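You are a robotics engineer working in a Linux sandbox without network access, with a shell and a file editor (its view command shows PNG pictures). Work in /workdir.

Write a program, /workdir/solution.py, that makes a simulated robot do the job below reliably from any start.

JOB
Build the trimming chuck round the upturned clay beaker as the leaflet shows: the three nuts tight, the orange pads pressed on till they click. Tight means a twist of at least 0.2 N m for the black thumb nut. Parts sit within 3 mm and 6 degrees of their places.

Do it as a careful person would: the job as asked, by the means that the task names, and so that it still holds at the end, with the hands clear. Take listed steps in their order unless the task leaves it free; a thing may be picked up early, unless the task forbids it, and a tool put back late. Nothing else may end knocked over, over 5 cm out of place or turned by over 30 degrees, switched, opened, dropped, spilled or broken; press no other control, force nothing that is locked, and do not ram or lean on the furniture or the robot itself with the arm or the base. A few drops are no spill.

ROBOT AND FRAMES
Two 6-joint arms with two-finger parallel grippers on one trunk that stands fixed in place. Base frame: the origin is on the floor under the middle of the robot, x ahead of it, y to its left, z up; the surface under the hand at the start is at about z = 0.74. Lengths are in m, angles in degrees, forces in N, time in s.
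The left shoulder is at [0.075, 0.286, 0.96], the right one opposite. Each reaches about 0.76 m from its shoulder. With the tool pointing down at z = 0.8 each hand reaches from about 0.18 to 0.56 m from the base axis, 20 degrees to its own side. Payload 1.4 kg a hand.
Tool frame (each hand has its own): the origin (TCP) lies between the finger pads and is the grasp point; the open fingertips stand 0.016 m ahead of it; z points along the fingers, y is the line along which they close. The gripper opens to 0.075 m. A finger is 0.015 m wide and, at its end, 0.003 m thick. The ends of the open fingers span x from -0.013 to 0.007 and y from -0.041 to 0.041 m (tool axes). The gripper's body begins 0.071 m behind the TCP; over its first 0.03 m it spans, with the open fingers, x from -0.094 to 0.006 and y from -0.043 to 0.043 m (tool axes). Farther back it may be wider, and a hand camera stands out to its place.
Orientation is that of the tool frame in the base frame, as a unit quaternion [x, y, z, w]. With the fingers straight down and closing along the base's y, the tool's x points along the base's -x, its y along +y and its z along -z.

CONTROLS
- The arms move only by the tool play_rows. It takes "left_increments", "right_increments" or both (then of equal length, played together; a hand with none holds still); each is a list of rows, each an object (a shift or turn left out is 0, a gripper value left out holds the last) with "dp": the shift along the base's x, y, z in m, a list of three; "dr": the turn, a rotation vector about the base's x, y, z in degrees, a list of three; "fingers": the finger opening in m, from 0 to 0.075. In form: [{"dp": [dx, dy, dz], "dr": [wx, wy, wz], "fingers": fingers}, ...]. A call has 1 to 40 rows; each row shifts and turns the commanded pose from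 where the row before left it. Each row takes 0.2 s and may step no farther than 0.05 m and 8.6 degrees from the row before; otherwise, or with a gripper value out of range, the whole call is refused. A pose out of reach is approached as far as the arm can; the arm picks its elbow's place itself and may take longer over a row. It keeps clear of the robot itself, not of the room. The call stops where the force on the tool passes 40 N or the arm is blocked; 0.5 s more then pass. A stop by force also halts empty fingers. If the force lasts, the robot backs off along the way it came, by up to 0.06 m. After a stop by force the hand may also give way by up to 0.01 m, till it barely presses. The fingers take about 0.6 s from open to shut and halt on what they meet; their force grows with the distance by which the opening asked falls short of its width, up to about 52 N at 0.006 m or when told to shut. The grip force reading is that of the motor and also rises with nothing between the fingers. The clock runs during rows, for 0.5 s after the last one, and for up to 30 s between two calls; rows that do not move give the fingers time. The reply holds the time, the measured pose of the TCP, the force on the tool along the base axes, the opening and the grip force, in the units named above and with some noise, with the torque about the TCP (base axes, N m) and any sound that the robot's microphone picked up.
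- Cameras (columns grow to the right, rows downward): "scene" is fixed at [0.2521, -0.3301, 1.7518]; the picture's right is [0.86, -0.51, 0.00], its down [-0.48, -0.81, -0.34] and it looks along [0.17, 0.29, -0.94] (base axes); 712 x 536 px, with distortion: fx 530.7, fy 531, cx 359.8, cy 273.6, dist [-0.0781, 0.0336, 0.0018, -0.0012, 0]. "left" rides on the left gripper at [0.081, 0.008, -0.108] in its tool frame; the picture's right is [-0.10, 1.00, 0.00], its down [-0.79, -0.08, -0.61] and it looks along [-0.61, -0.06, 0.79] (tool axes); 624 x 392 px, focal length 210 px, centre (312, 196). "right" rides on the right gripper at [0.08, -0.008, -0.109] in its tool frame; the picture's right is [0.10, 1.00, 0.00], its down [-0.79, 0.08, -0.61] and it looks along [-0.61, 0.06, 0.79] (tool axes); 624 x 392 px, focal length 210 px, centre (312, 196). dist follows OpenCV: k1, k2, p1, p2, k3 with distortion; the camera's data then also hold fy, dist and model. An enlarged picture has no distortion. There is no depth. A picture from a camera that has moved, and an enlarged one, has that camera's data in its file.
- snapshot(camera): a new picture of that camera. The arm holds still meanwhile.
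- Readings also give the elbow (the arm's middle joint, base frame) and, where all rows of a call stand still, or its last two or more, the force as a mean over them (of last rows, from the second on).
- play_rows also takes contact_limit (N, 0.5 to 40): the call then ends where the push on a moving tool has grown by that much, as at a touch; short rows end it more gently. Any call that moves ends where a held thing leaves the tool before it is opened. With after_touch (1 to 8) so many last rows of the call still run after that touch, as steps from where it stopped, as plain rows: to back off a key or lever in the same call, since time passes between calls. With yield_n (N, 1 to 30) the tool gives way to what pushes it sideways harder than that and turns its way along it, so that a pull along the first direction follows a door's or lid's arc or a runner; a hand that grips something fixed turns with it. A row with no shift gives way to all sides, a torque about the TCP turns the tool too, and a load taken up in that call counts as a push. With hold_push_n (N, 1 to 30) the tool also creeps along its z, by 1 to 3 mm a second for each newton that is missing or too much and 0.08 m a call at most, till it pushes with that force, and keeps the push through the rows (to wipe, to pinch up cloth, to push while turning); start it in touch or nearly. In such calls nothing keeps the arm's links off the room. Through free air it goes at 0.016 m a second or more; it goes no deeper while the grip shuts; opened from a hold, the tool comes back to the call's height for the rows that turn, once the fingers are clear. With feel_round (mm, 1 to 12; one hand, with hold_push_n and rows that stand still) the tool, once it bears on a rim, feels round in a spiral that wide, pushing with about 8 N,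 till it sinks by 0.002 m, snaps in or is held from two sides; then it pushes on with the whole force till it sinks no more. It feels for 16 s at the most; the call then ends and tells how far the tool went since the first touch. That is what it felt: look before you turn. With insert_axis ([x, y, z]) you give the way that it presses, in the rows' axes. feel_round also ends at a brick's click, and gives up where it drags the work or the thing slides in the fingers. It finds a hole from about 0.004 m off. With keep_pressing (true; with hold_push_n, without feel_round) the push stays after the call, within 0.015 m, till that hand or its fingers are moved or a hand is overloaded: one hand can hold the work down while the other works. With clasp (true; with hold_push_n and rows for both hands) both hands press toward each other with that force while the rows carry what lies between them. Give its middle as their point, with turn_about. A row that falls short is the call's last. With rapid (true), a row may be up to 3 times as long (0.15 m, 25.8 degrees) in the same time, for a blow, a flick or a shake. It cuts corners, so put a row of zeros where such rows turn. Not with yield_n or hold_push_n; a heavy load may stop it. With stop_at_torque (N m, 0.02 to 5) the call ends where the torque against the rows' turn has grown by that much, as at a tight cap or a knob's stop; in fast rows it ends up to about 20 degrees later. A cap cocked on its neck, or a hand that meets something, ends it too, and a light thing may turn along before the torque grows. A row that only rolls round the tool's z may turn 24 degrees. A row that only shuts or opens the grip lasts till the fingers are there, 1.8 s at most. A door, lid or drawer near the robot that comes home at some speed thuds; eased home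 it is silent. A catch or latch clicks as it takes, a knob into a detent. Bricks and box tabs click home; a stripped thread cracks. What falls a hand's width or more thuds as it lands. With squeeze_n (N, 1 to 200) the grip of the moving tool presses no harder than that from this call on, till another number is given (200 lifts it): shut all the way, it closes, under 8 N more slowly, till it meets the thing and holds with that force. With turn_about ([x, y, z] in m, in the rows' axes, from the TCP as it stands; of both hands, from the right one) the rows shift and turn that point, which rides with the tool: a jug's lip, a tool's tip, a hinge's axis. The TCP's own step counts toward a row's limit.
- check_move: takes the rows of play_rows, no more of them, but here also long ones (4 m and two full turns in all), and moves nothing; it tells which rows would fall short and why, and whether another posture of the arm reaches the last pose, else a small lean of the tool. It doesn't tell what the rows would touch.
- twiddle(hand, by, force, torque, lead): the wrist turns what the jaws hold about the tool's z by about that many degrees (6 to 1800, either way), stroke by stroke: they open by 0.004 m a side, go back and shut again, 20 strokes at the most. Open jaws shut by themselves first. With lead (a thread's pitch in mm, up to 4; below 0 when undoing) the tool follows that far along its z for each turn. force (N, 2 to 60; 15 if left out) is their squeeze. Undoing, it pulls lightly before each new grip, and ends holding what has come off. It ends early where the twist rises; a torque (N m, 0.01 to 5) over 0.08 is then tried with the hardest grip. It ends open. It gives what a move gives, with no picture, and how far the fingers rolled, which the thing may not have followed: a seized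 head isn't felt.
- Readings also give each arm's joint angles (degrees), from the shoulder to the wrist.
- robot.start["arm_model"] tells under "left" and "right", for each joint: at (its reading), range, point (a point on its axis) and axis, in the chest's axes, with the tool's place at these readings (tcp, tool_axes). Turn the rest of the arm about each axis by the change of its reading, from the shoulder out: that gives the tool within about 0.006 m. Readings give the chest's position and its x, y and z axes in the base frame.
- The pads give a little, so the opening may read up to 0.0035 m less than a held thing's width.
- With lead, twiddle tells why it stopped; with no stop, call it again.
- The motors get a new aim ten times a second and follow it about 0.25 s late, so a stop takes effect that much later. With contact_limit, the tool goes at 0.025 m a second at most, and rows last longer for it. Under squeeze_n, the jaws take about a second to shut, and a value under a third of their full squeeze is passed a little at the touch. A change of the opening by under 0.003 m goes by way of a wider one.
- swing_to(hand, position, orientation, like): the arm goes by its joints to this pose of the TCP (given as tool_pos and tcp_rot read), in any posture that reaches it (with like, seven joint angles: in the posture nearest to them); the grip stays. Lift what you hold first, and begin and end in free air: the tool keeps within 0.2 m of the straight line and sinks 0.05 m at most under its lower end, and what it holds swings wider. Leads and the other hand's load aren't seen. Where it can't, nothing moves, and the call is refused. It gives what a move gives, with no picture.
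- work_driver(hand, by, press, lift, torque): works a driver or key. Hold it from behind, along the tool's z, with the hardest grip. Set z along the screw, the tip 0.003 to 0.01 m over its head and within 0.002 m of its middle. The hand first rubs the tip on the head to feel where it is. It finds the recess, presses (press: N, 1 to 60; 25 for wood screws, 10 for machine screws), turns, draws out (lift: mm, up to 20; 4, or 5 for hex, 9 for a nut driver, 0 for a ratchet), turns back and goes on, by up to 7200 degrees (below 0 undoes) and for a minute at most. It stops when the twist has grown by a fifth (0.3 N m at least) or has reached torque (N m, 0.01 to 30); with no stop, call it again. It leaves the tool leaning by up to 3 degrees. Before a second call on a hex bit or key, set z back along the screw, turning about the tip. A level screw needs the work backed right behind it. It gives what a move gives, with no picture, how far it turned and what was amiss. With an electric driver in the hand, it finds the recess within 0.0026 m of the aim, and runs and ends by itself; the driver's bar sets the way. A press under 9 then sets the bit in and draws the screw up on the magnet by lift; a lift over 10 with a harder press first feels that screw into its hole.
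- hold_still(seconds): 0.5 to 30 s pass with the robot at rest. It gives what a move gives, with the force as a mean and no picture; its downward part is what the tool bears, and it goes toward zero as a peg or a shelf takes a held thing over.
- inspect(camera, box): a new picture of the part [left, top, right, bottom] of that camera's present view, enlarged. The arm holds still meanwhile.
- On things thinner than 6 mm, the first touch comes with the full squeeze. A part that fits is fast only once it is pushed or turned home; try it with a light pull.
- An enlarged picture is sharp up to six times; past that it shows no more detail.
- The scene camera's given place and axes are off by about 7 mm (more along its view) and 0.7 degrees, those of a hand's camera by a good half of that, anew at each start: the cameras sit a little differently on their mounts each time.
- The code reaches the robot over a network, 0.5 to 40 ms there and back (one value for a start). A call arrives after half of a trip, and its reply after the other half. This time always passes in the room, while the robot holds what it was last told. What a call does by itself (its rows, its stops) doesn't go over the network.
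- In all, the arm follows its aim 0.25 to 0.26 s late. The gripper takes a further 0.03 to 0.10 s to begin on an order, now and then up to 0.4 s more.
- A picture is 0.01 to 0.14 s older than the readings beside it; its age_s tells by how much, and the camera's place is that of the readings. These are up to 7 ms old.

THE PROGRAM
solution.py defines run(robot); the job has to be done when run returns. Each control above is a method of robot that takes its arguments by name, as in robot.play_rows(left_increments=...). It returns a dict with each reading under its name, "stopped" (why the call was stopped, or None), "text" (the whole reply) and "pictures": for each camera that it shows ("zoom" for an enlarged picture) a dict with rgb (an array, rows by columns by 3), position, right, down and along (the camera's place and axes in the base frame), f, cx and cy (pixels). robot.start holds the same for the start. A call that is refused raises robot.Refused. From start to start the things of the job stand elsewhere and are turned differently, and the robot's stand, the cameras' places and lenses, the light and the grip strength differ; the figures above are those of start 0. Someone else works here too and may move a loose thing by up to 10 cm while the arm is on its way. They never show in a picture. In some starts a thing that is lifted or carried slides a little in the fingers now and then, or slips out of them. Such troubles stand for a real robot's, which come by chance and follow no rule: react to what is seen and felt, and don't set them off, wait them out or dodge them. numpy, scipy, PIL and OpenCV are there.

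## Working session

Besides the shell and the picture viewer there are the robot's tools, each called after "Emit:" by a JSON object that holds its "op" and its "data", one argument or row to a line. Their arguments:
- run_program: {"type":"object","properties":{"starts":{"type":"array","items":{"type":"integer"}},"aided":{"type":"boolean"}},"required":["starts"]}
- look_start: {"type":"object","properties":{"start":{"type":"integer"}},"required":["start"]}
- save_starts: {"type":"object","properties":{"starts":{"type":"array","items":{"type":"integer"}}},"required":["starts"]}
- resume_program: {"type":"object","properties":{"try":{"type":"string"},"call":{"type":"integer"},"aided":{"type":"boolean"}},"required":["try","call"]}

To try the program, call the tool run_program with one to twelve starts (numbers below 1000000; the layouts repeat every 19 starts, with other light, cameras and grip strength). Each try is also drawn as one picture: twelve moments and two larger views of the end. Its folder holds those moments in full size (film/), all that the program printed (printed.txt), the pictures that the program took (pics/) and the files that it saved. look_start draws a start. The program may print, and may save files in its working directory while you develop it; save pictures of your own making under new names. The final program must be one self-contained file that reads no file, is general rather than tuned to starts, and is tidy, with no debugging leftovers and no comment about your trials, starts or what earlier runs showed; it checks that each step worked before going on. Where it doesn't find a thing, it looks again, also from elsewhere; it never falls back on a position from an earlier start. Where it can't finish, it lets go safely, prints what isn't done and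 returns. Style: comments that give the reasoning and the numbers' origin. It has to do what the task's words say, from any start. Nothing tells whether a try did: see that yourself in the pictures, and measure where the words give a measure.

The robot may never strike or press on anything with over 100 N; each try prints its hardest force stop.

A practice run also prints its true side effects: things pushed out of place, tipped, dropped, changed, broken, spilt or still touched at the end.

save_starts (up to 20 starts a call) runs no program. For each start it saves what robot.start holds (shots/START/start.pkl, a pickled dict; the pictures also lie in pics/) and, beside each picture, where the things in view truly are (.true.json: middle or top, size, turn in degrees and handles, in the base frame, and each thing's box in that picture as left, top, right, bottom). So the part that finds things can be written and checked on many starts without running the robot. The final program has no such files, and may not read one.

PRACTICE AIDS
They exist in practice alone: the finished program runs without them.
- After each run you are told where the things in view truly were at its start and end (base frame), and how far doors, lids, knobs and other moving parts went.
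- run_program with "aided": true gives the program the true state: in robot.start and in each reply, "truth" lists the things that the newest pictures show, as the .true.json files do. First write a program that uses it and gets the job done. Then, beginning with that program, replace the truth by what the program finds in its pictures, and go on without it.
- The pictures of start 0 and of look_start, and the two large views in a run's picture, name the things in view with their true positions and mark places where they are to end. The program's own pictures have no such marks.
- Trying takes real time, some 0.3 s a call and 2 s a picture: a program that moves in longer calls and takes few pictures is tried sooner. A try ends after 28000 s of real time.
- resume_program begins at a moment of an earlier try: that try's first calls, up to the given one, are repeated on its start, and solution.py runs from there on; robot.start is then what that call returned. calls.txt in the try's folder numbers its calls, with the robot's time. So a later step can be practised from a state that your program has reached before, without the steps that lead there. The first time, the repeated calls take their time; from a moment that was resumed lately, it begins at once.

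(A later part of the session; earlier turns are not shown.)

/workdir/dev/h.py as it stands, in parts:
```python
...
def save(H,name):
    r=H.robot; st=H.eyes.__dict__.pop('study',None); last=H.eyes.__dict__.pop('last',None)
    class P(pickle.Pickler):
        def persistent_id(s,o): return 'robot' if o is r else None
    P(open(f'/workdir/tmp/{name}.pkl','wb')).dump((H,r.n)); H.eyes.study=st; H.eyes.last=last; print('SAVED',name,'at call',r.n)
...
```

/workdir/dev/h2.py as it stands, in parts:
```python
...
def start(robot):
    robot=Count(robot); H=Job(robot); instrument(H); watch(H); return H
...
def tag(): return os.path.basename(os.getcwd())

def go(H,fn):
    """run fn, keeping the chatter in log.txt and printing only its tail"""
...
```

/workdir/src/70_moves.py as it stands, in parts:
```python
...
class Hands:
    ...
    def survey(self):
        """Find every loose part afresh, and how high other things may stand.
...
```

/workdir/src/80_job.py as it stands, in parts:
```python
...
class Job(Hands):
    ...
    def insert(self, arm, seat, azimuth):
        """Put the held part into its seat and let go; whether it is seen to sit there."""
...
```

```bash
cd /workdir; cut -c1-190 runs/022_start0/log.txt | grep -v "find\[" | head -230
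```

```text
[5] look {'plate': 0.65}
[47] look {'plate': 0.78} ld[-0.8  15.32 -0.15  0.66  0.9  -1.  ]
[58] look {'plate': 0.76} rd[-7.95  8.23  1.34  0.08  0.66  0.07]
MISSING {} cal [array([-4.64, -0.39, -5.21]), array([-5.31,  4.21,  2.43])]
===== slider 3 call 67 t 39.8
SAVED s_022_start0_67 at call 67
plan slider 3 1.76 right 33 50 405 [0.35 0.22 0.74] [ 0.56 -0.11  0.78]
[70] look {'slider': 0.92} rd[ 3.95 -1.35 -6.25 -0.27 -0.18 -0.06] sliderd[-3.   -1.83  0.01 -0.    0.01  0.16]
[72] look {'slider': 0.88} rd[ 1.16 -0.48 -0.39 -0.05  0.01 -0.01] sliderd[-1.29  0.82  0.03  0.   -0.    0.29]
[74] look {'slider': 0.82} rd[-0.19  0.08 -0.96 -0.14  0.12  0.  ] sliderd[ 0.37 -0.21  0.08  0.02 -0.02  0.08]
[78] look {'slider': 0.92} rd[0. 0. 0. 0. 0. 0.] sliderd[-0.61 -1.07 23.65  0.95 -0.   -0.28]
[82] look {'plate': 0.85} ld[ 0.23 -3.34 -2.26 -0.05  0.49 -0.59] rd[ 2.5  -1.65  1.53 -0.22 -0.02 -0.17]
[84] look {'slider': 0.81} ld[0.13 0.04 0.21 0.04 0.01 0.02] rd[-0.77 -0.26  0.31 -0.06 -0.06 -0.24] sliderd[ 206.93 -334.81   54.79   -1.61    0.26   -5.58]
[87] look {'slider': 0.77} ld[0.   0.06 0.1  0.01 0.01 0.01] rd[-0.75  0.52  0.88 -0.37 -0.13  0.02] sliderd[ -0.21   4.48 -14.01  -0.04  -0.4   -0.08]
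   at [ 1.2 28.5] 0.7 lag [-0.7  0.1  0.9]
[90] look {'slider': 0.83} ld[-0.06  0.13  0.2   0.03  0.03 -0.01] rd[ 0.03 -0.19 -1.18 -0.18  0.06 -0.34] sliderd[ 0.59 -0.22 -3.4   0.33  0.19 -0.41]
   at [ 0.5 25.2] 0.3 lag [-0.6  0.3 -0.5]
   lowered 0.2 [0.4 0.8 3.1]
[99] look {'slider': 0.81} ld[-0.01  0.08  0.09  0.    0.02  0.02] rd[ 0.58 -0.85  0.55  0.74 -0.14 -0.41] sliderd[  1.13   0.06 -24.51   0.36  -0.42   0.09]
   at [0.6 0.6] 0.4 lag [-0.2  1.   2.8]
[104] look {'slider': 0.86} ld[-0.02  0.07  0.14  0.01  0.04  0.  ] rd[-0.8  -1.05 -0.73 -0.06  0.12 -0.2 ] sliderd[-0.92  0.13 -0.67 -0.58  0.65 -0.31]
   final slider 3 [0.6 0.5] 0.6
===== slider 1 call 104 t 86.3
SAVED s_022_start0_104 at call 104
plan slider 1 2.31 left 27 40 290 [0.56 0.14 0.74] [ 0.48 -0.06  0.78]
[106] look {'slider': 0.87} ld[ 0.5  -0.46 -1.24 -0.37 -0.51  0.05] sliderd[ 0.71  0.92  0.01  0.02  0.01 -0.83]
[108] look {'slider': 0.87} ld[ 0.27 -0.04 -0.42  0.05 -0.37  0.02] sliderd[-0.11 -0.42  0.03 -0.01  0.03 -0.02]
[110] look {'slider': 0.9} ld[ 0.01 -0.04 -0.05 -0.06 -0.05  0.  ] sliderd[0.1  0.07 0.01 0.01 0.01 0.04]
[114] look {'slider': 0.93} ld[0. 0. 0. 0. 0. 0.] sliderd[-1.46  2.99 22.11  0.01 -0.02  1.54]
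[119] look {'plate': 0.86} ld[ 0.21 -0.27 -0.15  0.74  0.16 -0.22] rd[-0.77 -1.   -0.56  0.05  0.12  0.24]
[121] look {'slider': 0.94} ld[ 0.16  0.03 -0.16 -0.03  0.03 -0.02] rd[-0.11 -0.39 -0.11  0.06 -0.04  0.08] sliderd[ -71.25 -205.49   53.93    0.74    0.24 -108.3 ]
[124] look {'slider': 0.9} ld[-0.71 -0.81 -0.41  0.11  0.05 -0.12] rd[-0.06 -0.29 -0.05  0.06 -0.    0.04] sliderd[ -1.23  -0.32 -12.68  -0.2    0.33  -0.01]
   at [ 0.6 27.4] 0.4 lag [ 0.9 -0.1  0.6]
   lowered -0.3 [-0.2  0.1  4.9]
[134] look {'slider': 0.91} ld[ 0.42 -0.74  0.91  0.01  0.04 -0.19] rd[-0.09 -0.01 -0.09  0.01  0.   -0.03] sliderd[  0.04  -0.19 -26.96  -0.21   0.07  -0.12]
   at [0.8 0.4] 0.2 lag [0.  0.1 4.9]
[139] look {'slider': 0.85} ld[-0.26  0.52 -1.58  0.18  0.18 -0.03] rd[ 0.03 -0.04 -0.05 -0.01 -0.01 -0.03] sliderd[ 0.11  0.   -0.87  0.12 -0.29  0.1 ]
   final slider 1 [1.1 0.5] 0.4
===== slider 2 call 139 t 129.9
SAVED s_022_start0_139 at call 139
plan slider 2 4.4 right 42 35 310 [ 0.66 -0.13  0.74] [ 0.48 -0.15  0.78]
[142] look {'slider': 0.95} rd[ 1.48  0.53  0.    0.01  0.25 -0.04] sliderd[ 0.5   2.43 -0.01 -0.01  0.   -0.24]
[144] look {'slider': 0.84} rd[ 0.14 -0.44 -0.12  0.09  0.03  0.22] sliderd[-0.44 -0.83 -0.08 -0.03 -0.02  0.4 ]
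[146] look {'slider': 0.83} rd[ 0.45 -0.63 -0.83 -0.04  0.21  0.2 ] sliderd[ 0.71 -1.    0.01 -0.03 -0.03  0.1 ]
[150] look {'slider': 0.88} rd[ 0.37 -0.09 -0.75 -0.03 -0.11 -0.07] sliderd[-1.97  0.62 21.   -0.49  0.59 -0.71]
[154] look {'plate': 0.92} ld[-0.06  3.28  0.45  0.24  0.01 -0.07] rd[-2.05 -0.29 -1.08  0.11  0.14 -0.23]
[156] look {'slider': 0.91} ld[-0.03  0.    0.2   0.02  0.03  0.05] rd[-0.05  0.27  0.12 -0.06  0.01 -0.07] sliderd[-177.97  -19.27   55.1    -0.21   -0.61  -83.86]
[159] look {'slider': 0.81} ld[-0.11  0.    0.11  0.02  0.01  0.03] rd[-0.19  1.81  0.21  0.06  0.04  0.01] sliderd[  2.01   0.52 -11.49   0.13  -0.07  -0.06]
   at [ 1.8 28.5] 0.3 lag [ 0.5 -0.1  1.1]
[162] look {'slider': 0.83} ld[-0.02 -0.01  0.08  0.    0.    0.01] rd[-0.3  -0.29 -0.32  0.05  0.11 -0.08] sliderd[-1.39 -2.03 -3.36 -0.24 -0.13  0.3 ]
   at [ 1.2 25.1] 0.2 lag [-0.5 -0.  -1.3]
[165] look {'slider': 0.83} ld[-0.03  0.02  0.08  0.01  0.01  0.  ] rd[ 0.05  0.33  0.24 -0.   -0.05 -0.  ] sliderd[ 1.62  0.44  1.17  0.03 -0.22  0.01]
   at [ 0.5 26.3] 0.1 lag [ 0.3 -0.1 -0.8]
   lowered -0.7 [ 0.7 -0.8  5. ]
[175] look {'slider': 0.87} ld[-0.11  0.05 -0.02  0.   -0.01 -0.02] rd[-0.07  1.31  0.62 -0.3  -0.11  0.01] sliderd[  0.44  -0.75 -26.67  -1.54  -0.91  -0.33]
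   at [ 0.9 -0.3] 1.9 lag [ 0.9 -1.3  4.6]
[180] look {'slider': 0.89} ld[-0.03  0.06  0.04  0.   -0.01  0.02] rd[-0.58 -0.14 -0.88  0.24  0.22 -0.14] sliderd[-0.43  0.87 -0.79  1.67 -0.05 -0.07]
   final slider 2 [0.5 0.2] 0.8
===== nut 3 call 180 t 175.7
SAVED s_022_start0_180 at call 180
plan nut 3 1.79 right 30 35 380 [0.46 0.06 0.74] [ 0.6  -0.11  0.79]
[183] look {'nut': 0.81} rd[ 0.17 -0.    0.85  0.08 -0.3   0.  ] nutd[-0.99  0.36 -0.02 -0.01  0.02 -0.  ]
[185] look {'nut': 0.82} rd[ 0.02 -0.09  0.36 -0.08 -0.    0.  ] nutd[ 0.01  0.39 -0.03  0.01  0.   -0.  ]
[187] look {'nut': 0.84} rd[ 0.01 -0.01 -0.29 -0.03 -0.02 -0.  ] nutd[-0.06  0.06  0.03  0.01  0.   -0.01]
[191] look {'nut': 0.95} rd[0. 0. 0. 0. 0. 0.] nutd[-0.27 -0.45 23.3  -0.07  0.07  0.04]
[195] look {'plate': 0.86} ld[ 0.62  0.47  1.4   0.06  0.18 -0.16] rd[ 1.41 -3.35  0.35  0.44 -0.12 -0.27]
[197] look {'nut': 0.89} ld[-0.    0.01  0.03  0.01 -0.    0.01] rd[-0.48 -0.23  0.28 -0.03 -0.1  -0.09] nutd[ 138.58 -176.85   53.44    0.35   -0.23  -15.53]
[200] look {'nut': 0.92} ld[ 0.01  0.02  0.11  0.01 -0.   -0.01] rd[-0.05 -0.62  0.13 -0.01  0.07 -0.05] nutd[ -0.49   3.01 -11.89  -0.08   0.18   0.66]
   at [ 1.2 17. ] 0.2 lag [ 0.2 -0.3  1.5]
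[203] look {'nut': 0.91} ld[ 0.02  0.02  0.08  0.01 -0.    0.01] rd[-0.11 -0.02  0.08  0.02  0.01  0.01] nutd[-0.72  1.15 -1.04  0.01  0.06  0.15]
   at [ 0.3 16. ] 0.2 lag [-0.2  0.2  0.6]
   lowered 5.5 [0.2 0.2 6.1]
[209] look {'nut': 0.93} ld[-0.01 -0.02  0.08 -0.   -0.   -0.01] rd[ 0.14 -0.47  1.32  0.1  -0.01  0.09] nutd[ 0.78 -0.06 -9.48  0.1   0.19 -0.02]
   at [0.5 6.5] 0.4 lag [0.4 0.4 5.7]
[214] look {'nut': 0.87} ld[ 0.02  0.08 -0.01  0.02 -0.    0.02] rd[-0.27 -0.41 -1.46 -0.04  0.1  -0.17] nutd[-0.04 -0.26 -1.23 -0.04  0.07 -0.02]
   final nut 3 [0.4 6.5] 0.4
strokes right 39 [ 60. -40.]
[216] look {'nut': 0.87} rd[ 1.47 -1.37  0.09 -0.03 -0.06 -0.5 ] nutd[ 0.69 -0.86 -0.78  0.25  0.11  0.01]
[218] look {'nut': 0.85} rd[ 0.11 -0.17 -0.11  0.03 -0.02 -0.04] nutd[ 0.59 -0.72 -0.14 -0.36 -0.49 -0.01]
[220] look {'nut': 0.87} rd[ 0.31  0.24 -0.08  0.08  0.01  0.11] nutd[ 0.36 -0.31  0.02  0.04  0.   -0.  ]
[223] look {'nut': 0.76} rd[ 2.96  1.37 -1.19  0.55 -0.06  0.05] nutd[-1.11  0.93  0.42 -0.38  0.24  0.  ]
   stroke 0 4.5 True [ 0.12 -0.16 -0.01] [-0.4  0.2  2.1  0.3 -0.1  0.2]
   stroke 1 4.3 True [ 0.4  -0.07  0.03] [-0.2  0.2  1.6  0.4  0.   0.2]
   stroke 2 4.0 True [ 0.14 -0.2   0.05] [-0.3  0.1  0.9  0.5  0.2 -0.1]
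[236] look {'nut': 0.84} rd[ 0.9  -1.07  0.08  0.23  0.04 -0.22] nutd[-0.46  0.82  0.45  0.22  0.    0.  ]
   stroke 3 4.1 True [ 0.22 -0.38  0.  ] [-0.2 -0.4 -0.3  0.5  0.2 -0.3]
   stroke 4 3.9 True [ 0.28 -0.16  0.03] [-0.5 -0.2  0.4  0.4 -0.2  0.3]
   stroke 5 3.6 True [ 0.09 -0.09  0.01] [-0.4  0.1  0.3  0.7  0.   0.3]
[249] look {'nut': 0.81} rd[ 0.64 -0.49  0.43  0.2   0.01 -0.18] nutd[ 0.18  0.27 -0.08  0.04 -0.14  0.  ]
   stroke 6 3.2 True [ 0.11 -0.18  0.01] [-0.2  0.3  0.1  0.4  0.   0.2]
   stroke 7 4.5 True [0.15 0.02 0.06] [-0.3  0.6 -1.1  0.5  0.3  0.5]
   stroke 8 4.2 True [ 0.25 -0.01  0.02] [-0.3  0.6 -0.9  0.5  0.3  0.5]
[262] look {'nut': 0.85} rd[ 0.45  0.03  0.51  0.11 -0.01 -0.22] nutd[ 0.07  0.32 -0.13  0.14  0.2   0.  ]
   stroke 9 3.8 True [ 0.12 -0.21  0.03] [-0.1  0.6 -2.   0.5 -0.1  0.1]
   stroke 10 3.5 True [-0.03 -0.21  0.05] [ 0.4 -0.1 -1.4  0.3 -0.1  0.3]
   stroke 11 3.2 True [ 0.03 -0.12  0.04] [-0.2  0.3 -1.3  0.3 -0.3  0.5]
[275] look {'nut': 0.87} rd[ 0.64 -0.5   0.09  0.16  0.08 -0.13] nutd[ 0.09  0.23 -0.07  0.05 -0.05 -0.  ]
   stroke 12 2.9 True [ 0.06 -0.2   0.04] [-0.3  0.4 -1.8  0.4 -0.1  0.1]
   stroke 13 2.6 True [-0.19 -0.02 -0.03] [ 0.2 -0.4 -1.4  0.6 -0.   0.3]
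   stroke 14 2.3 True [ 0.25 -0.21  0.07] [ 0.1  0.2 -1.3  0.2 -0.   0.1]
[288] look {'nut': 0.85} rd[ 0.68 -0.66  0.04  0.17  0.08 -0.13] nutd[ 0.02  0.03 -0.04  0.02  0.01  0.  ]
   stroke 15 2.0 True [ 0.07 -0.15  0.02] [ 0.1  0.3 -1.2  0.2 -0.3 -0. ]
   stroke 16 1.7 True [0.13 0.01 0.09] [ 0.3  0.  -2.1  0.6  0.1  0.5]
   stroke 17 1.4 True [ 0.29 -0.2   0.02] [-0.9  1.  -3.4  0.9  0.6 -0.1]
[301] look {'nut': 0.9} rd[ 0.46 -0.4   0.01  0.17  0.04 -0.07] nutd[ 0.02  0.08 -0.02  0.05 -0.   -0.  ]
   stroke 18 1.1 True [ 0.18 -0.28  0.05] [ 0.   0.2 -1.3  0.4 -0.1  0.1]
   stroke 19 0.9 True [-0.06 -0.09 -0.02] [ 0.5 -0.8 -1.1  0.2 -0.1  0.5]
   stroke 20 0.6 True [-0.07 -0.01  0.03] [-0.4  0.3 -0.9  0.3 -0.   0.5]
[314] look {'nut': 0.85} rd[ 0.81 -0.86 -0.06  0.18  0.09 -0.09] nutd[-0.09 -0.16  0.02 -0.02  0.03  0.  ]
   stroke 21 0.3 True [ 0.28 -0.05  0.23] [-0.   0.5 -0.8  0.6  0.8  1.5]
   stroke 22 0.0 False [-0.01  0.02 -0.14] [0. 0. 0. 0. 0. 0.]
      twist 0.5 3.1
[325] look {'nut': 0.87} rd[ 0.88 -1.11 -0.51  0.04 -0.13 -0.16] nutd[ 0.13  0.63 -0.13 -0.37 -0.07 -0.  ]
   tight at [ 1.6 -0.1]
===== nut 1 call 325 t 455.8
SAVED s_022_start0_325 at call 325
plan nut 1 0.97 right 12 45 70 [ 0.36 -0.04  0.74] [ 0.46 -0.03  0.79]
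[327] look {'nut': 0.87} rd[-0.13  0.32  2.34  0.13  0.18  0.05] nutd[ 0.78  0.65 -0.03 -0.    0.   -0.  ]
[329] look {'nut': 0.82} rd[-0.08  0.    0.32 -0.02 -0.21 -0.01] nutd[-0.51  0.34 -0.02  0.    0.03 -0.01]
[331] look {'nut': 0.84} rd[-0.12  0.   -0.48 -0.05 -0.07  0.  ] nutd[ 0.46 -0.09  0.04  0.01  0.01  0.  ]
[335] look {'nut': 0.9} rd[-0.22 -0.    0.31  0.06  0.08 -0.02] nutd[-0.32  0.91 23.49  0.01  0.01 -0.  ]
[340] look {'plate': 0.91} ld[-0.42 -0.95 -0.05  0.08  0.15  0.12] rd[ 1.69 -0.14  0.43  0.09 -0.04 -0.33]
[342] look {'nut': 0.83} ld[ 0.08 -0.05 -0.22  0.01 -0.04 -0.02] rd[ 0.13 -0.15  0.27  0.07  0.11  0.04] nutd[101.85   9.36  54.21  -0.65   0.47  24.54]
[345] look {'nut': 0.87} ld[ 0.1   0.08 -0.06 -0.02 -0.01 -0.02] rd[-0.01  0.02  0.98  0.16  0.19 -0.12] nutd[ -0.69  -0.28 -12.68   0.61  -0.15   0.14]
   at [ 1.7 17.2] 0.2 lag [-0.3 -0.9  0.8]
[348] look {'nut': 0.87} ld[ 0.07  0.1  -0.03 -0.01  0.01 -0.02] rd[ 0.19  0.06 -0.2   0.02  0.03 -0.01] nutd[ 0.58  0.74 -1.72  0.25 -0.18  0.29]
   at [ 0.9 15.5] 0.1 lag [-0.3 -0.6  0.4]
   lowered 6.8 [ 0.  -0.6  3.7]
[353] look {'nut': 0.84} ld[ 0.09  0.07 -0.02 -0.01 -0.01 -0.02] rd[ 0.74 -0.58  0.9   0.09  0.02 -0.03] nutd[-0.27 -0.26 -7.88 -0.62  0.55 -0.83]
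   at [1.1 7.6] 0.8 lag [-0.8 -0.4  3.5]
[358] look {'nut': 0.77} ld[ 0.08  0.11  0.01  0.    0.02 -0.02] rd[-0.58  0.26 -0.73  0.04  0.08 -0.07] nutd[-1.04  0.61 -0.57  0.26  0.48  0.01]
   final nut 1 [0.9 7.5] 0.8
strokes left 27 [  25. -115.]
[361] look {'nut': 0.79} ld[ 1.78  0.55 -0.48  0.42 -0.04 -0.05] nutd[ 0.1  -0.38 -1.5   1.02 -0.61 -0.02]
[363] look {'nut': 0.84} ld[ 0.43  0.24 -1.01 -0.16  0.33 -0.12] nutd[-0.36 -0.95 -0.64 -0.78  0.17  0.  ]
[365] look {'nut': 0.91} ld[ 0.45  0.01 -0.34  0.26 -0.12 -0.05] nutd[-0.26 -0.6  -0.16 -0.02 -0.16  0.  ]
[367] look {'nut': 0.86} ld[-1.42 -4.   -0.27  0.54 -0.9   0.72] nutd[-0.48  1.    0.26  0.9  -0.81 -0.01]
   stroke 0 4.0 True [0.05 0.14 0.07] [-0.5 -0.6  0.9 -0.3  0.2  0.4]
   stroke 1 3.6 True [0.1  0.28 0.05] [-1.  -0.8  1.7 -0.4  0.1  0.9]
   stroke 2 3.2 True [-0.05 -0.03  0.05] [-0.8 -0.8  1.3 -0.4  0.2  0.3]
[380] look {'nut': 0.85} ld[ 1.05 -1.61 -0.14 -0.17  0.04  0.52] nutd[ 0.7   0.64  1.3  -0.82  1.27  0.01]
   stroke 3 4.1 True [0.11 0.18 0.03] [-0.4 -0.8  0.8 -0.5  0.2  0.6]
   stroke 4 3.7 True [-0.22 -0.34  0.  ] [-0.2 -0.8  1.1 -0.2  0.2  0. ]
   stroke 5 3.3 True [ 0.03 -0.03 -0.01] [-0.3 -1.2  1.2 -0.4  0.   0.4]
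[393] look {'nut': 0.87} ld[ 0.89 -1.25 -0.07 -0.04  0.06  0.45] nutd[ 0.8   0.33 -0.49  0.04 -0.21 -0.  ]
   stroke 6 3.9 True [-0.05  0.03  0.06] [-0.4 -1.4 -1.6 -0.5  0.1  0.4]
   stroke 7 3.6 True [-0.1   0.02 -0.02] [-0.6 -1.3 -1.  -0.3  0.1  0.4]
   stroke 8 3.2 True [0.16 0.31 0.09] [-0.6 -1.7 -0.2 -0.6 -0.1  1.1]
[406] look {'nut': 0.88} ld[ 1.1  -0.85 -0.02  0.02  0.11  0.42] nutd[ 0.48  0.23 -0.29  0.14 -0.13 -0.  ]
   stroke 9 2.5 True [0.18 0.31 0.11] [-0.3 -0.8  0.8 -0.6  0.   1.1]
   stroke 10 2.1 True [-0.02  0.27  0.01] [-0.  -0.9 -0.7 -0.4  0.   0.6]
   stroke 11 1.7 True [-0.16 -0.05  0.06] [-0.6 -1.1 -0.1 -0.4 -0.1  0.5]
[419] look {'nut': 0.92} ld[ 0.73 -0.71  0.06  0.07  0.1   0.37] nutd[ 0.37  0.18 -0.2   0.2  -0.2  -0.  ]
   stroke 12 1.1 True [0.16 0.27 0.06] [-0.5 -1.2  0.6 -0.8 -0.1  1.2]
   stroke 13 0.7 True [-0.03  0.2   0.  ] [-0.1 -0.9  0.4 -0.4 -0.1  0.9]
   stroke 14 0.3 True [-0.13 -0.19  0.03] [ 0.  -1.   0.5 -0.2  0.2  0.6]
[432] look {'nut': 0.89} ld[ 0.48 -1.14 -0.15  0.1   0.12  0.3 ] nutd[ 0.21  0.05 -0.15 -0.02 -0.08 -0.  ]
   stroke 15 -0.2 False [ 0.08  0.12 -0.16] [0. 0. 0. 0. 0. 0.]
      twist 0.25 2.5
      twist 0.35 3.3
      twist 0.47 3.7
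[441] look {'nut': 0.82} ld[ 0.14  0.82 -0.45 -0.17  0.5  -0.33] nutd[-0.73 -0.56  0.44 -0.    0.2   0.  ]
   tight at [1.1 0.2]
===== nut 2 call 441 t 701.1
SAVED s_022_start0_441 at call 441
plan nut 2 3.05 left 45 345 645 [0.64 0.13 0.74] [ 0.46 -0.19  0.79]
[443] look {'nut': 0.83} ld[-0.13  0.2   1.48 -0.31 -0.28 -0.01] nutd[ 3.55 -2.9  -0.02  0.02  0.01 -0.05]
[445] look {'nut': 0.92} ld[ 0.07 -0.14 -0.37 -0.21  0.03  0.  ] nutd[-0.23  0.37  0.02  0.02 -0.   -0.02]
[447] look {'nut': 0.87} ld[-0.19 -0.25 -0.11  0.01  0.09 -0.  ] nutd[ 0.57  0.86  0.01 -0.   -0.02 -0.01]
[450] look {'nut': 0.9} ld[0. 0. 0. 0. 0. 0.] nutd[-1.52 -0.86 23.07  0.69 -0.07  0.01]
[454] look {'plate': 0.92} ld[-1.72 -0.46 -0.15  0.28 -0.05 -0.48] rd[-2.44  3.78 -1.14 -0.09  0.06 -0.63]
[456] look {'nut': 0.8} ld[-0.02  0.27  0.13 -0.02  0.05 -0.11] rd[-0.53  0.92 -0.53 -0.08 -0.14 -0.16] nutd[-188.89 -317.24   52.92   -0.71    0.8   -60.64]
[459] look {'nut': 0.81} ld[ 0.16  0.28  0.05  0.18 -0.02 -0.11] rd[-0.11  0.41  0.11 -0.03  0.   -0.09] nutd[  3.09  -2.   -11.66   0.03  -0.28  -0.03]
   at [ 0.9 16.5] 0.1 lag [ 0.6 -0.5  1.2]
   lowered 11.8 [-0.7 -0.7  4.4]
   lowered 5.6 [-0.2  2.   4.2]
[466] look {'nut': 0.81} ld[-0.39 -0.29  1.32  0.06 -0.11 -0.08] rd[-0.19  0.39  0.04 -0.02  0.01 -0.04] nutd[-0.95  0.75 -9.67  0.38  0.13  0.27]
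   at [0.6 6.9] 0.5 lag [0.3 1.7 4.4]
[471] look {'nut': 0.81} ld[-0.    0.82 -1.24  0.06  0.08 -0.07] rd[-0.03  0.1  -0.06 -0.01  0.01 -0.05] nutd[-0.32 -0.55 -0.81  0.32  0.4  -0.02]
   final nut 2 [0.8 7. ] 0.7
strokes right 9 [100. -35.]
[474] look {'nut': 0.85} rd[-2.31  1.43 -0.31 -0.44 -0.82 -0.38] nutd[ 0.1  -0.11 -0.71  0.29  0.28  0.  ]
[476] look {'nut': 0.78} rd[-0.45  0.91  0.31  0.02 -0.41  0.26] nutd[ 0.32 -0.57 -0.29  0.08 -0.86 -0.01]
[478] look {'nut': 0.82} rd[-0.43  0.29  0.1   0.19  0.04 -0.07] nutd[ 0.48 -0.44 -0.44 -0.43 -0.19 -0.  ]
[481] look {'nut': 0.8} rd[ 0.35 -1.95  0.44  0.47 -0.1  -0.2 ] nutd[-0.64  0.39  0.4  -0.29 -0.13 -0.  ]
   stroke 0 4.4 True [ 0.12 -0.32  0.03] [ 1.  -0.8  0.4 -0.2 -0.2  0.6]
   stroke 1 4.0 True [ 0.06 -0.2   0.06] [ 0.8 -0.2 -0.2 -0.1 -0.3  0.9]
   stroke 2 3.7 True [ 0.01 -0.05  0.07] [ 0.2  0.1 -1.2 -0.3 -0.6  0.6]
[494] look {'nut': 0.84} rd[ 0.73 -1.66  0.25  0.44  0.2  -0.23] nutd[0.06 0.08 0.08 0.12 0.18 0.  ]
   stroke 3 3.4 False [-0.01  0.17 -0.07] [0. 0. 0. 0. 0. 0.]
      twist -0.08 0.5
      twist -0.04 0.5
      twist -0.02 0.9
      twist -0.04 0.8
      twist -0.01 0.9
      twist -0.04 0.5
      twist -0.01 0.7
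      twist 0.01 0.6
      twist -0.04 0.8
      twist -0.02 1.0
      twist -0.01 0.6
      twist -0.03 0.6
      twist 0.01 0.9
      twist 0.0 0.6
      twist -0.04 0.7
      twist -0.06 0.5
      twist -0.01 0.5
      twist 0.02 0.6
      twist -0.03 0.5
      twist 0.01 0.6
      twist -0.01 0.4
      twist -0.03 0.3
      twist -0.02 0.4
      twist -0.02 0.5
      twist -0.03 0.4
      twist -0.04 0.8
   stroke 4 3.4 True [ 0.   -0.09  0.08] [ 0.8 -0.5  0.6 -0.2 -0.4  0.4]
   stroke 5 3.0 True [ 0.05  0.09 -0.01] [ 1.   0.  -0.2 -0.1 -0.3  0.4]
[534] look {'nut': 0.81} rd[ 0.38 -1.87  0.38  0.43  0.05 -0.26] nutd[-0.09  0.05 -0.5  -0.08 -0.03 -0.  ]
   stroke 6 3.6 True [ 0.02 -0.04  0.02] [ 1.7 -0.5 -1.4 -0.2 -0.3  0.6]
   stroke 7 3.3 False [ 0.02 -0.13 -0.09] [0. 0. 0. 0. 0. 0.]
      twist 0.02 0.7
      twist 0.04 0.5
      twist -0.02 0.8
      twist -0.02 0.5
      twist 0.01 0.5
      twist -0.02 0.5
      twist 0.03 0.8
      twist 0.02 0.8
      twist -0.02 0.6
```

View /workdir/runs/022_start0/film.png

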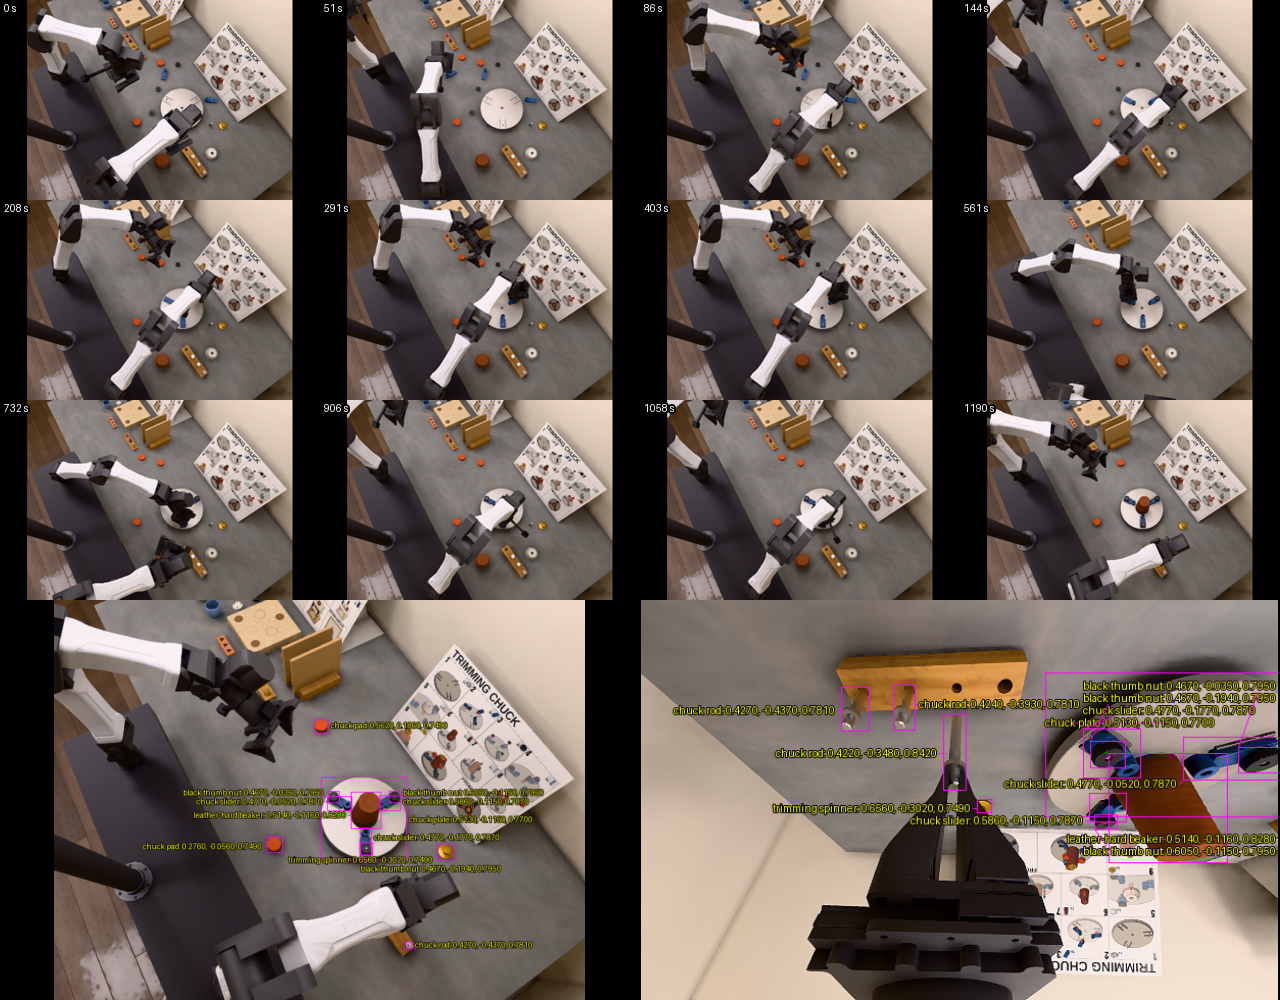

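```bash
cd /workdir; cut -c1-170 runs/022_start0/log.txt | grep -v "find\[" | grep -v "twist -\?0.0" | tail -n +195; head -5 runs/022_start0/calls.txt | cut -c1-200; ls runs/022_start0/pics | wc -l; du -sh runs; df -h . | tail -1
```

```text
   stroke 7 3.3 False [ 0.02 -0.13 -0.09] [0. 0. 0. 0. 0. 0.]
   stroke 8 3.3 True [ 0.11 -0.23  0.05] [ 1.6 -0.6 -0.9 -0.1 -0.2  0.2]
[575] look {'nut': 0.83} rd[ 0.53 -1.33  0.25  0.32 -0.04 -0.11] nutd[-0.01  0.09 -0.41  0.01 -0.03 -0.  ]
   stroke 9 2.5 True [ 0.07 -0.2   0.03] [ 1.5 -0.5 -1.2 -0.1 -0.2  0.3]
   stroke 10 2.1 False [-0.02  0.1  -0.03] [0. 0. 0. 0. 0. 0.]
   stroke 11 2.1 True [ 0.   -0.05  0.06] [ 1.3 -0.9  0.3  0.1 -0.2  0.6]
[610] look {'nut': 0.82} rd[ 0.59 -1.68  0.    0.38 -0.05 -0.1 ] nutd[ 0.03  0.01 -0.5   0.05 -0.23 -0.  ]
   stroke 12 1.2 True [ 0.15 -0.03  0.06] [ 0.8  0.  -0.3 -0.2 -0.1  0.7]
   stroke 13 0.8 False [-0.02 -0.37 -0.01] [0. 0. 0. 0. 0. 0.]
   stroke 14 0.8 True [ 0.2  -0.27  0.05] [ 1.2 -0.3 -0.1 -0.2 -0.5  0.4]
[651] look {'nut': 0.86} rd[ 0.66 -1.77  0.19  0.31 -0.08 -0.13] nutd[-0.02 -0.07 -0.27 -0.08  0.22  0.  ]
   stroke 15 0.2 True [ 0.41 -0.14  0.09] [ 0.7  0.3 -0.7 -0.1 -0.4  1. ]
   stroke 16 -0.2 False [-0.02 -0.46 -0.11] [0. 0. 0. 0. 0. 0.]
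      twist 0.12 2.3
      twist 0.18 2.4
      twist 0.32 2.8
      twist 0.34 3.1
      twist 0.34 3.7
      twist 0.54 4.1
[668] look {'nut': 0.77} rd[-1.73  0.88 -0.35  0.02 -0.33 -0.17] nutd[-0.08  0.15 -0.3  -0.28  0.28 -0.  ]
   tight at [ 0.3 -0.5]
===== pin call 668 t 1065.1
SAVED s_022_start0_668 at call 668
plan pin 0.78 right 21 5 30 [ 0.59 -0.26  0.74] [ 0.51 -0.11  0.76]
[670] look {'pin': 0.93} rd[-0.67 -0.06  0.18  0.01  0.05  0.21] pind[-2.19 -1.99 -0.02 -0.01 -0.01 -0.01]
[672] look {'pin': 0.94} rd[ 0.03  0.07 -0.17  0.01 -0.14  0.01] pind[-0.36 -0.27  0.01 -0.    0.02  0.01]
[674] look {'pin': 0.96} rd[-0.    0.14 -0.38 -0.03 -0.07  0.  ] pind[ 0.04 -0.69  0.03  0.01  0.01  0.01]
[678] look {'pin': 0.97} rd[ 0.03 -0.26 -0.08 -0.02 -0.01  0.03] pind[-0.11  0.02 22.78 -0.3   0.12 -0.05]
[682] look {'plate': 0.95} ld[-1.24 -1.29  0.16  0.07 -0.03 -0.08] rd[-0.56  1.44  0.36 -0.15  0.06 -0.  ]
[684] look {'pin': 0.92} ld[-0.29  0.21 -0.26 -0.04 -0.05  0.01] rd[-0.06 -0.1  -0.09  0.06 -0.07  0.04] pind[-82.8  153.11  27.97   0.08  -0.1   24.62]
[687] look {'pin': 0.98} ld[-0.14  0.2  -0.06 -0.02 -0.01  0.  ] rd[ 0.51  0.45 -0.33  0.09 -0.08 -0.18] pind[  1.27  -0.68 -11.89   0.2   -0.23  -0.18]
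   at [ 0.6 16.9] 0.3 lag [-0.6 -0.4  0.1]
   lowered 0.0 [ 0.4 -0.4  3.2]
[694] look {'pin': 0.96} ld[-0.07  0.14  0.01 -0.01 -0.01  0.  ] rd[ 0.39 -0.27 -0.22 -0.25 -0.27 -0.09] pind[  0.66  -0.31 -16.72  -0.24   0.47   0.34]
   at [0.8 0.2] 0.3 lag [ 0.3 -0.2  3.2]
[699] look {'pin': 0.94} ld[-0.16  0.13 -0.03 -0.01 -0.   -0.02] rd[-0.42  0.16 -0.65 -0.09  0.1   0.1 ] pind[-0.27  0.45 -0.11  0.36 -0.71  0.  ]
   final pin [0.8 0.5] 0.5
===== cone call 699 t 1096.4
SAVED s_022_start0_699 at call 699
plan cone 3.45 right 36 350 420 [ 0.51 -0.38  0.74] [ 0.51 -0.11  0.78]
[701] look {'cone': 0.97} rd[ 0.38 -0.03 -1.22  0.01 -0.05 -0.  ] coned[-3.22  0.28  0.03  0.    0.    0.  ]
[703] look {'cone': 0.94} rd[ 0.01  0.01 -0.51  0.02  0.05 -0.  ] coned[-0.08 -0.07  0.03 -0.   -0.01 -0.01]
[705] look {'cone': 0.97} rd[ 0.07  0.17 -0.46 -0.04 -0.    0.  ] coned[-0.25 -0.63  0.03  0.01  0.   -0.24]
[708] look {'cone': 0.99} rd[0. 0. 0. 0. 0. 0.] coned[-0.79  0.56 22.63  0.05  0.33  0.05]
[712] look {'plate': 0.9} ld[ 0.32 -0.44  0.13 -0.04 -0.15  0.02] rd[ 0.74  0.26 -0.03 -0.2   0.04 -0.13]
[714] look {'cone': 0.96} ld[-0.1   0.06  0.28  0.05  0.04  0.  ] rd[ 0.09  0.16 -0.12  0.01 -0.04  0.02] coned[  2.05 272.8   60.44   0.21  -0.38  69.68]
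[717] look {'cone': 0.95} ld[-0.19  0.12 -0.06 -0.01 -0.02  0.02] rd[-0.24  1.12 -0.72  0.01 -0.02  0.04] coned[ -1.59   0.14 -11.96   0.13  -0.01   0.98]
   at [ 0.9 35.3] 0.1 lag [-0.2 -0.   0.7]
   lowered -0.3 [ 0.1 -0.1  5.2]
[729] look {'cone': 0.92} ld[-0.14  0.08  0.04 -0.02 -0.01 -0.01] rd[ 0.96 -0.34  0.75 -0.02 -0.09 -0.13] coned[  1.24  -0.8  -34.8   -0.07  -0.     0.04]
   at [0.4 0.4] 0.1 lag [-0.4  0.1  5.2]
[734] look {'cone': 0.97} ld[ 0.38  0.37 -0.02  0.04  0.    0.1 ] rd[ 0.01 -0.7  -1.53 -0.01  0.06 -0.06] coned[-0.7  -0.48 -1.14  0.13  0.05  0.  ]
   final cone [0.4 0.5] 0.2
===== beaker call 734 t 1133.5
SAVED s_022_start0_734 at call 734
plan beaker 0.61 right 12 40 385 [ 0.28 -0.28  0.74] [ 0.51 -0.11  0.78]
[736] look {'beaker': 0.98} rd[-0.27  0.47  0.38  0.15  0.17  0.32] beakerd[-0.6   3.22 -0.   -0.01 -0.02  0.34]
[738] look {'beaker': 0.87} rd[ 0.46  0.35 -0.56 -0.44  0.45 -0.  ] beakerd[-0.46 -0.04  0.03  0.07 -0.06  3.32]
[740] look {'beaker': 0.85} rd[-0.42  0.29 -0.34  0.41 -0.19  0.17] beakerd[ 0.79  0.74  0.02 -0.04  0.01  3.08]
[744] look {'beaker': 0.91} rd[-0.6   0.91 -0.62  0.25  0.4  -0.03] beakerd[-2.06  0.53 23.89  0.15  0.89 -0.32]
[748] look {'plate': 0.93} ld[ 0.42 -0.21 -0.78  0.08 -0.04  0.05] rd[-1.24  0.67  0.45 -0.07  0.01  0.19]
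[750] look {'beaker': 0.85} ld[-0.12  0.26  0.14  0.01 -0.01  0.01] rd[ 0.07 -0.22  0.04  0.04  0.02  0.01] beakerd[225.44 168.33  59.1    0.14  -0.65 -12.53]
[753] look {'beaker': 0.89} ld[-0.22  0.27  0.06 -0.01 -0.02  0.03] rd[ 0.18 -0.5   0.17  0.21 -0.2  -0.04] beakerd[  4.49  -0.76 -11.22  -0.39  -0.74   0.35]
   at [ 0.4 35.8] 0.5 lag [-0.4 -0.1  0. ]
   lowered 0.8 [ 0.1 -0.3  5. ]
[765] look {'beaker': 0.91} ld[-0.27  0.13  0.08 -0.01 -0.01 -0.02] rd[ 0.11 -0.37  0.62  0.05 -0.2  -0.08] beakerd[  0.07   0.01 -34.34  -0.16   0.26  -0.13]
   at [0.5 1.5] 0.3 lag [-0.4 -0.1  4.6]
[770] look {'beaker': 0.9} ld[-0.17  0.19  0.09  0.01 -0.   -0.  ] rd[-0.14 -0.21  0.55 -0.02  0.2   0.16] beakerd[-0.5   0.23 -1.63  0.48  0.22 -0.06]
   final beaker [0.5 0.9] 0.4
===== rod 3 call 770 t 1172.2
SAVED s_022_start0_770 at call 770
plan rod 3 4.44 right 18 355 365 [ 0.41 -0.34  0.75] [ 0.56 -0.11  0.78]
[772] look {'rod': 0.89} rd[-0.15 -0.05  0.03 -0.12 -0.04  0.18] rodd[-3.34  2.3   0.   -0.    0.    0.01]
[774] look {'rod': 0.97} rd[ 0.09  0.16 -0.28  0.    0.02 -0.01] rodd[-0.29 -0.92  0.01  0.   -0.   -0.01]
[776] look {'rod': 0.99} rd[-0.17  0.92  0.14  0.04 -0.07  0.2 ] rodd[ 0.15  0.68  0.02  0.01 -0.   -0.04]
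[780] look {'rod': 0.99} rd[-0.52  0.21  0.19  0.03 -0.12  0.21] rodd[ 0.71 -0.08 25.42 -0.27  0.2   0.09]
!! rod 3: the right arm finds no clear way
Traceback (most recent call last):
  File "/workdir/src/80_job.py", line 270, in build
    self.fill(seat)
    ~~~~~~~~~^^^^^^
  File "/workdir/src/80_job.py", line 97, in fill
    elif self.insert(arm, seat, placed):
         ~~~~~~~~~~~^^^^^^^^^^^^^^^^^^^
  File "/workdir/src/80_job.py", line 104, in insert
    self.travel(arm, self.holding(arm, seat.goal, azimuth, seat.depth + 15 * MM))
    ~~~~~~~~~~~^^^^^^^^^^^^^^^^^^^^^^^^^^^^^^^^^^^^^^^^^^^^^^^^^^^^^^^^^^^^^^^^^^
  File "/workdir/src/70_moves.py", line 68, in travel
    raise Trouble(f"the {arm.side} arm finds no clear way")
lib.Trouble: the right arm finds no clear way

During handling of the above exception, another exception occurred:

Traceback (most recent call last):
  File "/workdir/dev/h2.py", line 35, in go
    try: fn()
         ~~^^
  File "/workdir/src/80_job.py", line 279, in build
    self.free_hands()
    ~~~~~~~~~~~~~~~^^
  File "/workdir/src/80_job.py", line 256, in free_hands
    self.put_aside(arm)
    ~~~~~~~~~~~~~~^^^^^
  File "/workdir/src/80_job.py", line 259, in put_aside
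    raise NotImplementedError
NotImplementedError
1 4.8 s play_rows
2 8.6 s play_rows
3 8.6 s inspect
4 8.9 s inspect
5 9.4 s inspect
464
887M	runs
/dev/vda        252G  2.5G   79G   4% /
```

```bash
cd /workdir; ls -l --time-style=full-iso runs/022_start0/L*.jpg | awk '{print substr($7,1,8), $9}' | sed 's/runs.*\/L//' | tr '\n' ' ' | fold -w 200; for d in runs/014_start*; do echo $d $(ls -l --time-style=full-iso $d/pics | awk 'NR>1{print substr($7,1,8)}' | sort | sed -n '1p;$p') $(ls -l --time-style=full-iso $d/film.png | awk '{print substr($7,1,8)}'); done
```

```text
18:57:25 0005.jpg 18:58:02 0047.jpg 18:58:12 0058.jpg 18:58:33 0070.jpg 18:58:35 0072.jpg 18:58:36 0074.jpg 18:58:41 0078.jpg 18:58:52 0082.jpg 18:58:53 0084.jpg 18:58:55 0087.jpg 18:58:57 0090.jpg 18
:59:07 0099.jpg 18:59:11 0104.jpg 18:59:17 0106.jpg 18:59:18 0108.jpg 18:59:20 0110.jpg 18:59:24 0114.jpg 18:59:42 0119.jpg 18:59:43 0121.jpg 18:59:45 0124.jpg 18:59:56 0134.jpg 19:00:00 0139.jpg 19:0
0:07 0142.jpg 19:00:08 0144.jpg 19:00:09 0146.jpg 19:00:13 0150.jpg 19:00:24 0154.jpg 19:00:25 0156.jpg 19:00:28 0159.jpg 19:00:30 0162.jpg 19:00:32 0165.jpg 19:00:45 0175.jpg 19:00:50 0180.jpg 19:00:
58 0183.jpg 19:01:00 0185.jpg 19:01:01 0187.jpg 19:01:05 0191.jpg 19:01:16 0195.jpg 19:01:18 0197.jpg 19:01:21 0200.jpg 19:01:23 0203.jpg 19:01:31 0209.jpg 19:01:35 0214.jpg 19:01:37 0216.jpg 19:01:39
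 0218.jpg 19:01:41 0220.jpg 19:01:44 0223.jpg 19:02:11 0236.jpg 19:02:45 0249.jpg 19:03:16 0262.jpg 19:03:50 0275.jpg 19:04:30 0288.jpg 19:05:09 0301.jpg 19:05:45 0314.jpg 19:06:06 0325.jpg 19:06:10 0
327.jpg 19:06:12 0329.jpg 19:06:14 0331.jpg 19:06:18 0335.jpg 19:06:32 0340.jpg 19:06:34 0342.jpg 19:06:37 0345.jpg 19:06:40 0348.jpg 19:06:47 0353.jpg 19:06:53 0358.jpg 19:07:00 0361.jpg 19:07:03 036
3.jpg 19:07:05 0365.jpg 19:07:10 0367.jpg 19:07:57 0380.jpg 19:08:48 0393.jpg 19:09:28 0406.jpg 19:10:10 0419.jpg 19:11:01 0432.jpg 19:11:17 0441.jpg 19:11:23 0443.jpg 19:11:24 0445.jpg 19:11:26 0447.
jpg 19:11:29 0450.jpg 19:11:39 0454.jpg 19:11:41 0456.jpg 19:11:44 0459.jpg 19:12:02 0466.jpg 19:12:09 0471.jpg 19:12:17 0474.jpg 19:12:19 0476.jpg 19:12:21 0478.jpg 19:12:25 0481.jpg 19:13:11 0494.jp
g 19:14:46 0534.jpg 19:16:05 0575.jpg 19:17:35 0610.jpg 19:19:27 0651.jpg 19:20:15 0668.jpg 19:20:18 0670.jpg 19:20:20 0672.jpg 19:20:21 0674.jpg 19:20:26 0678.jpg 19:20:36 0682.jpg 19:20:37 0684.jpg 
19:20:40 0687.jpg 19:20:51 0694.jpg 19:20:57 0699.jpg 19:21:00 0701.jpg 19:21:02 0703.jpg 19:21:04 0705.jpg 19:21:08 0708.jpg 19:21:17 0712.jpg 19:21:19 0714.jpg 19:21:23 0717.jpg 19:21:44 0729.jpg 19
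:21:50 0734.jpg 19:21:53 0736.jpg 19:21:54 0738.jpg 19:21:56 0740.jpg 19:22:01 0744.jpg 19:22:09 0748.jpg 19:22:11 0750.jpg 19:22:14 0753.jpg 19:22:29 0765.jpg 19:22:34 0770.jpg 19:22:37 0772.jpg 19:2
2:38 0774.jpg 19:22:40 0776.jpg 19:22:43 0780.jpg runs/014_start0 00:00:00 00:00:00 00:00:00
runs/014_start1 00:00:00 00:00:00 00:00:00
runs/014_start10 00:00:00 00:00:00 00:00:00
runs/014_start11 00:00:00 00:00:00 00:00:00
runs/014_start2 00:00:00 00:00:00 00:00:00
runs/014_start3 00:00:00 00:00:00 00:00:00
runs/014_start4 00:00:00 00:00:00 00:00:00
runs/014_start5 00:00:00 00:00:00 00:00:00
runs/014_start6 00:00:00 00:00:00 00:00:00
runs/014_start7 00:00:00 00:00:00 00:00:00
runs/014_start8 00:00:00 00:00:00 00:00:00
runs/014_start9 00:00:00 00:00:00 00:00:00
```

```bash
cd /workdir; cat > solution.py <<'E'
import sys; sys.path.insert(0,'/workdir/dev')
from h2 import *
def run(robot):
    H=start(robot)
    def f():
        print(time.ctime()); H.survey(); H.base.thing=H.plate; save(H,'sv_'+tag().split('start')[1]); print(time.ctime(), time.process_time())
    go(H,f)
E
sed -i 's/L\[-6:\]/L[-4:]/' dev/h2.py
```

```text
(no output)
```

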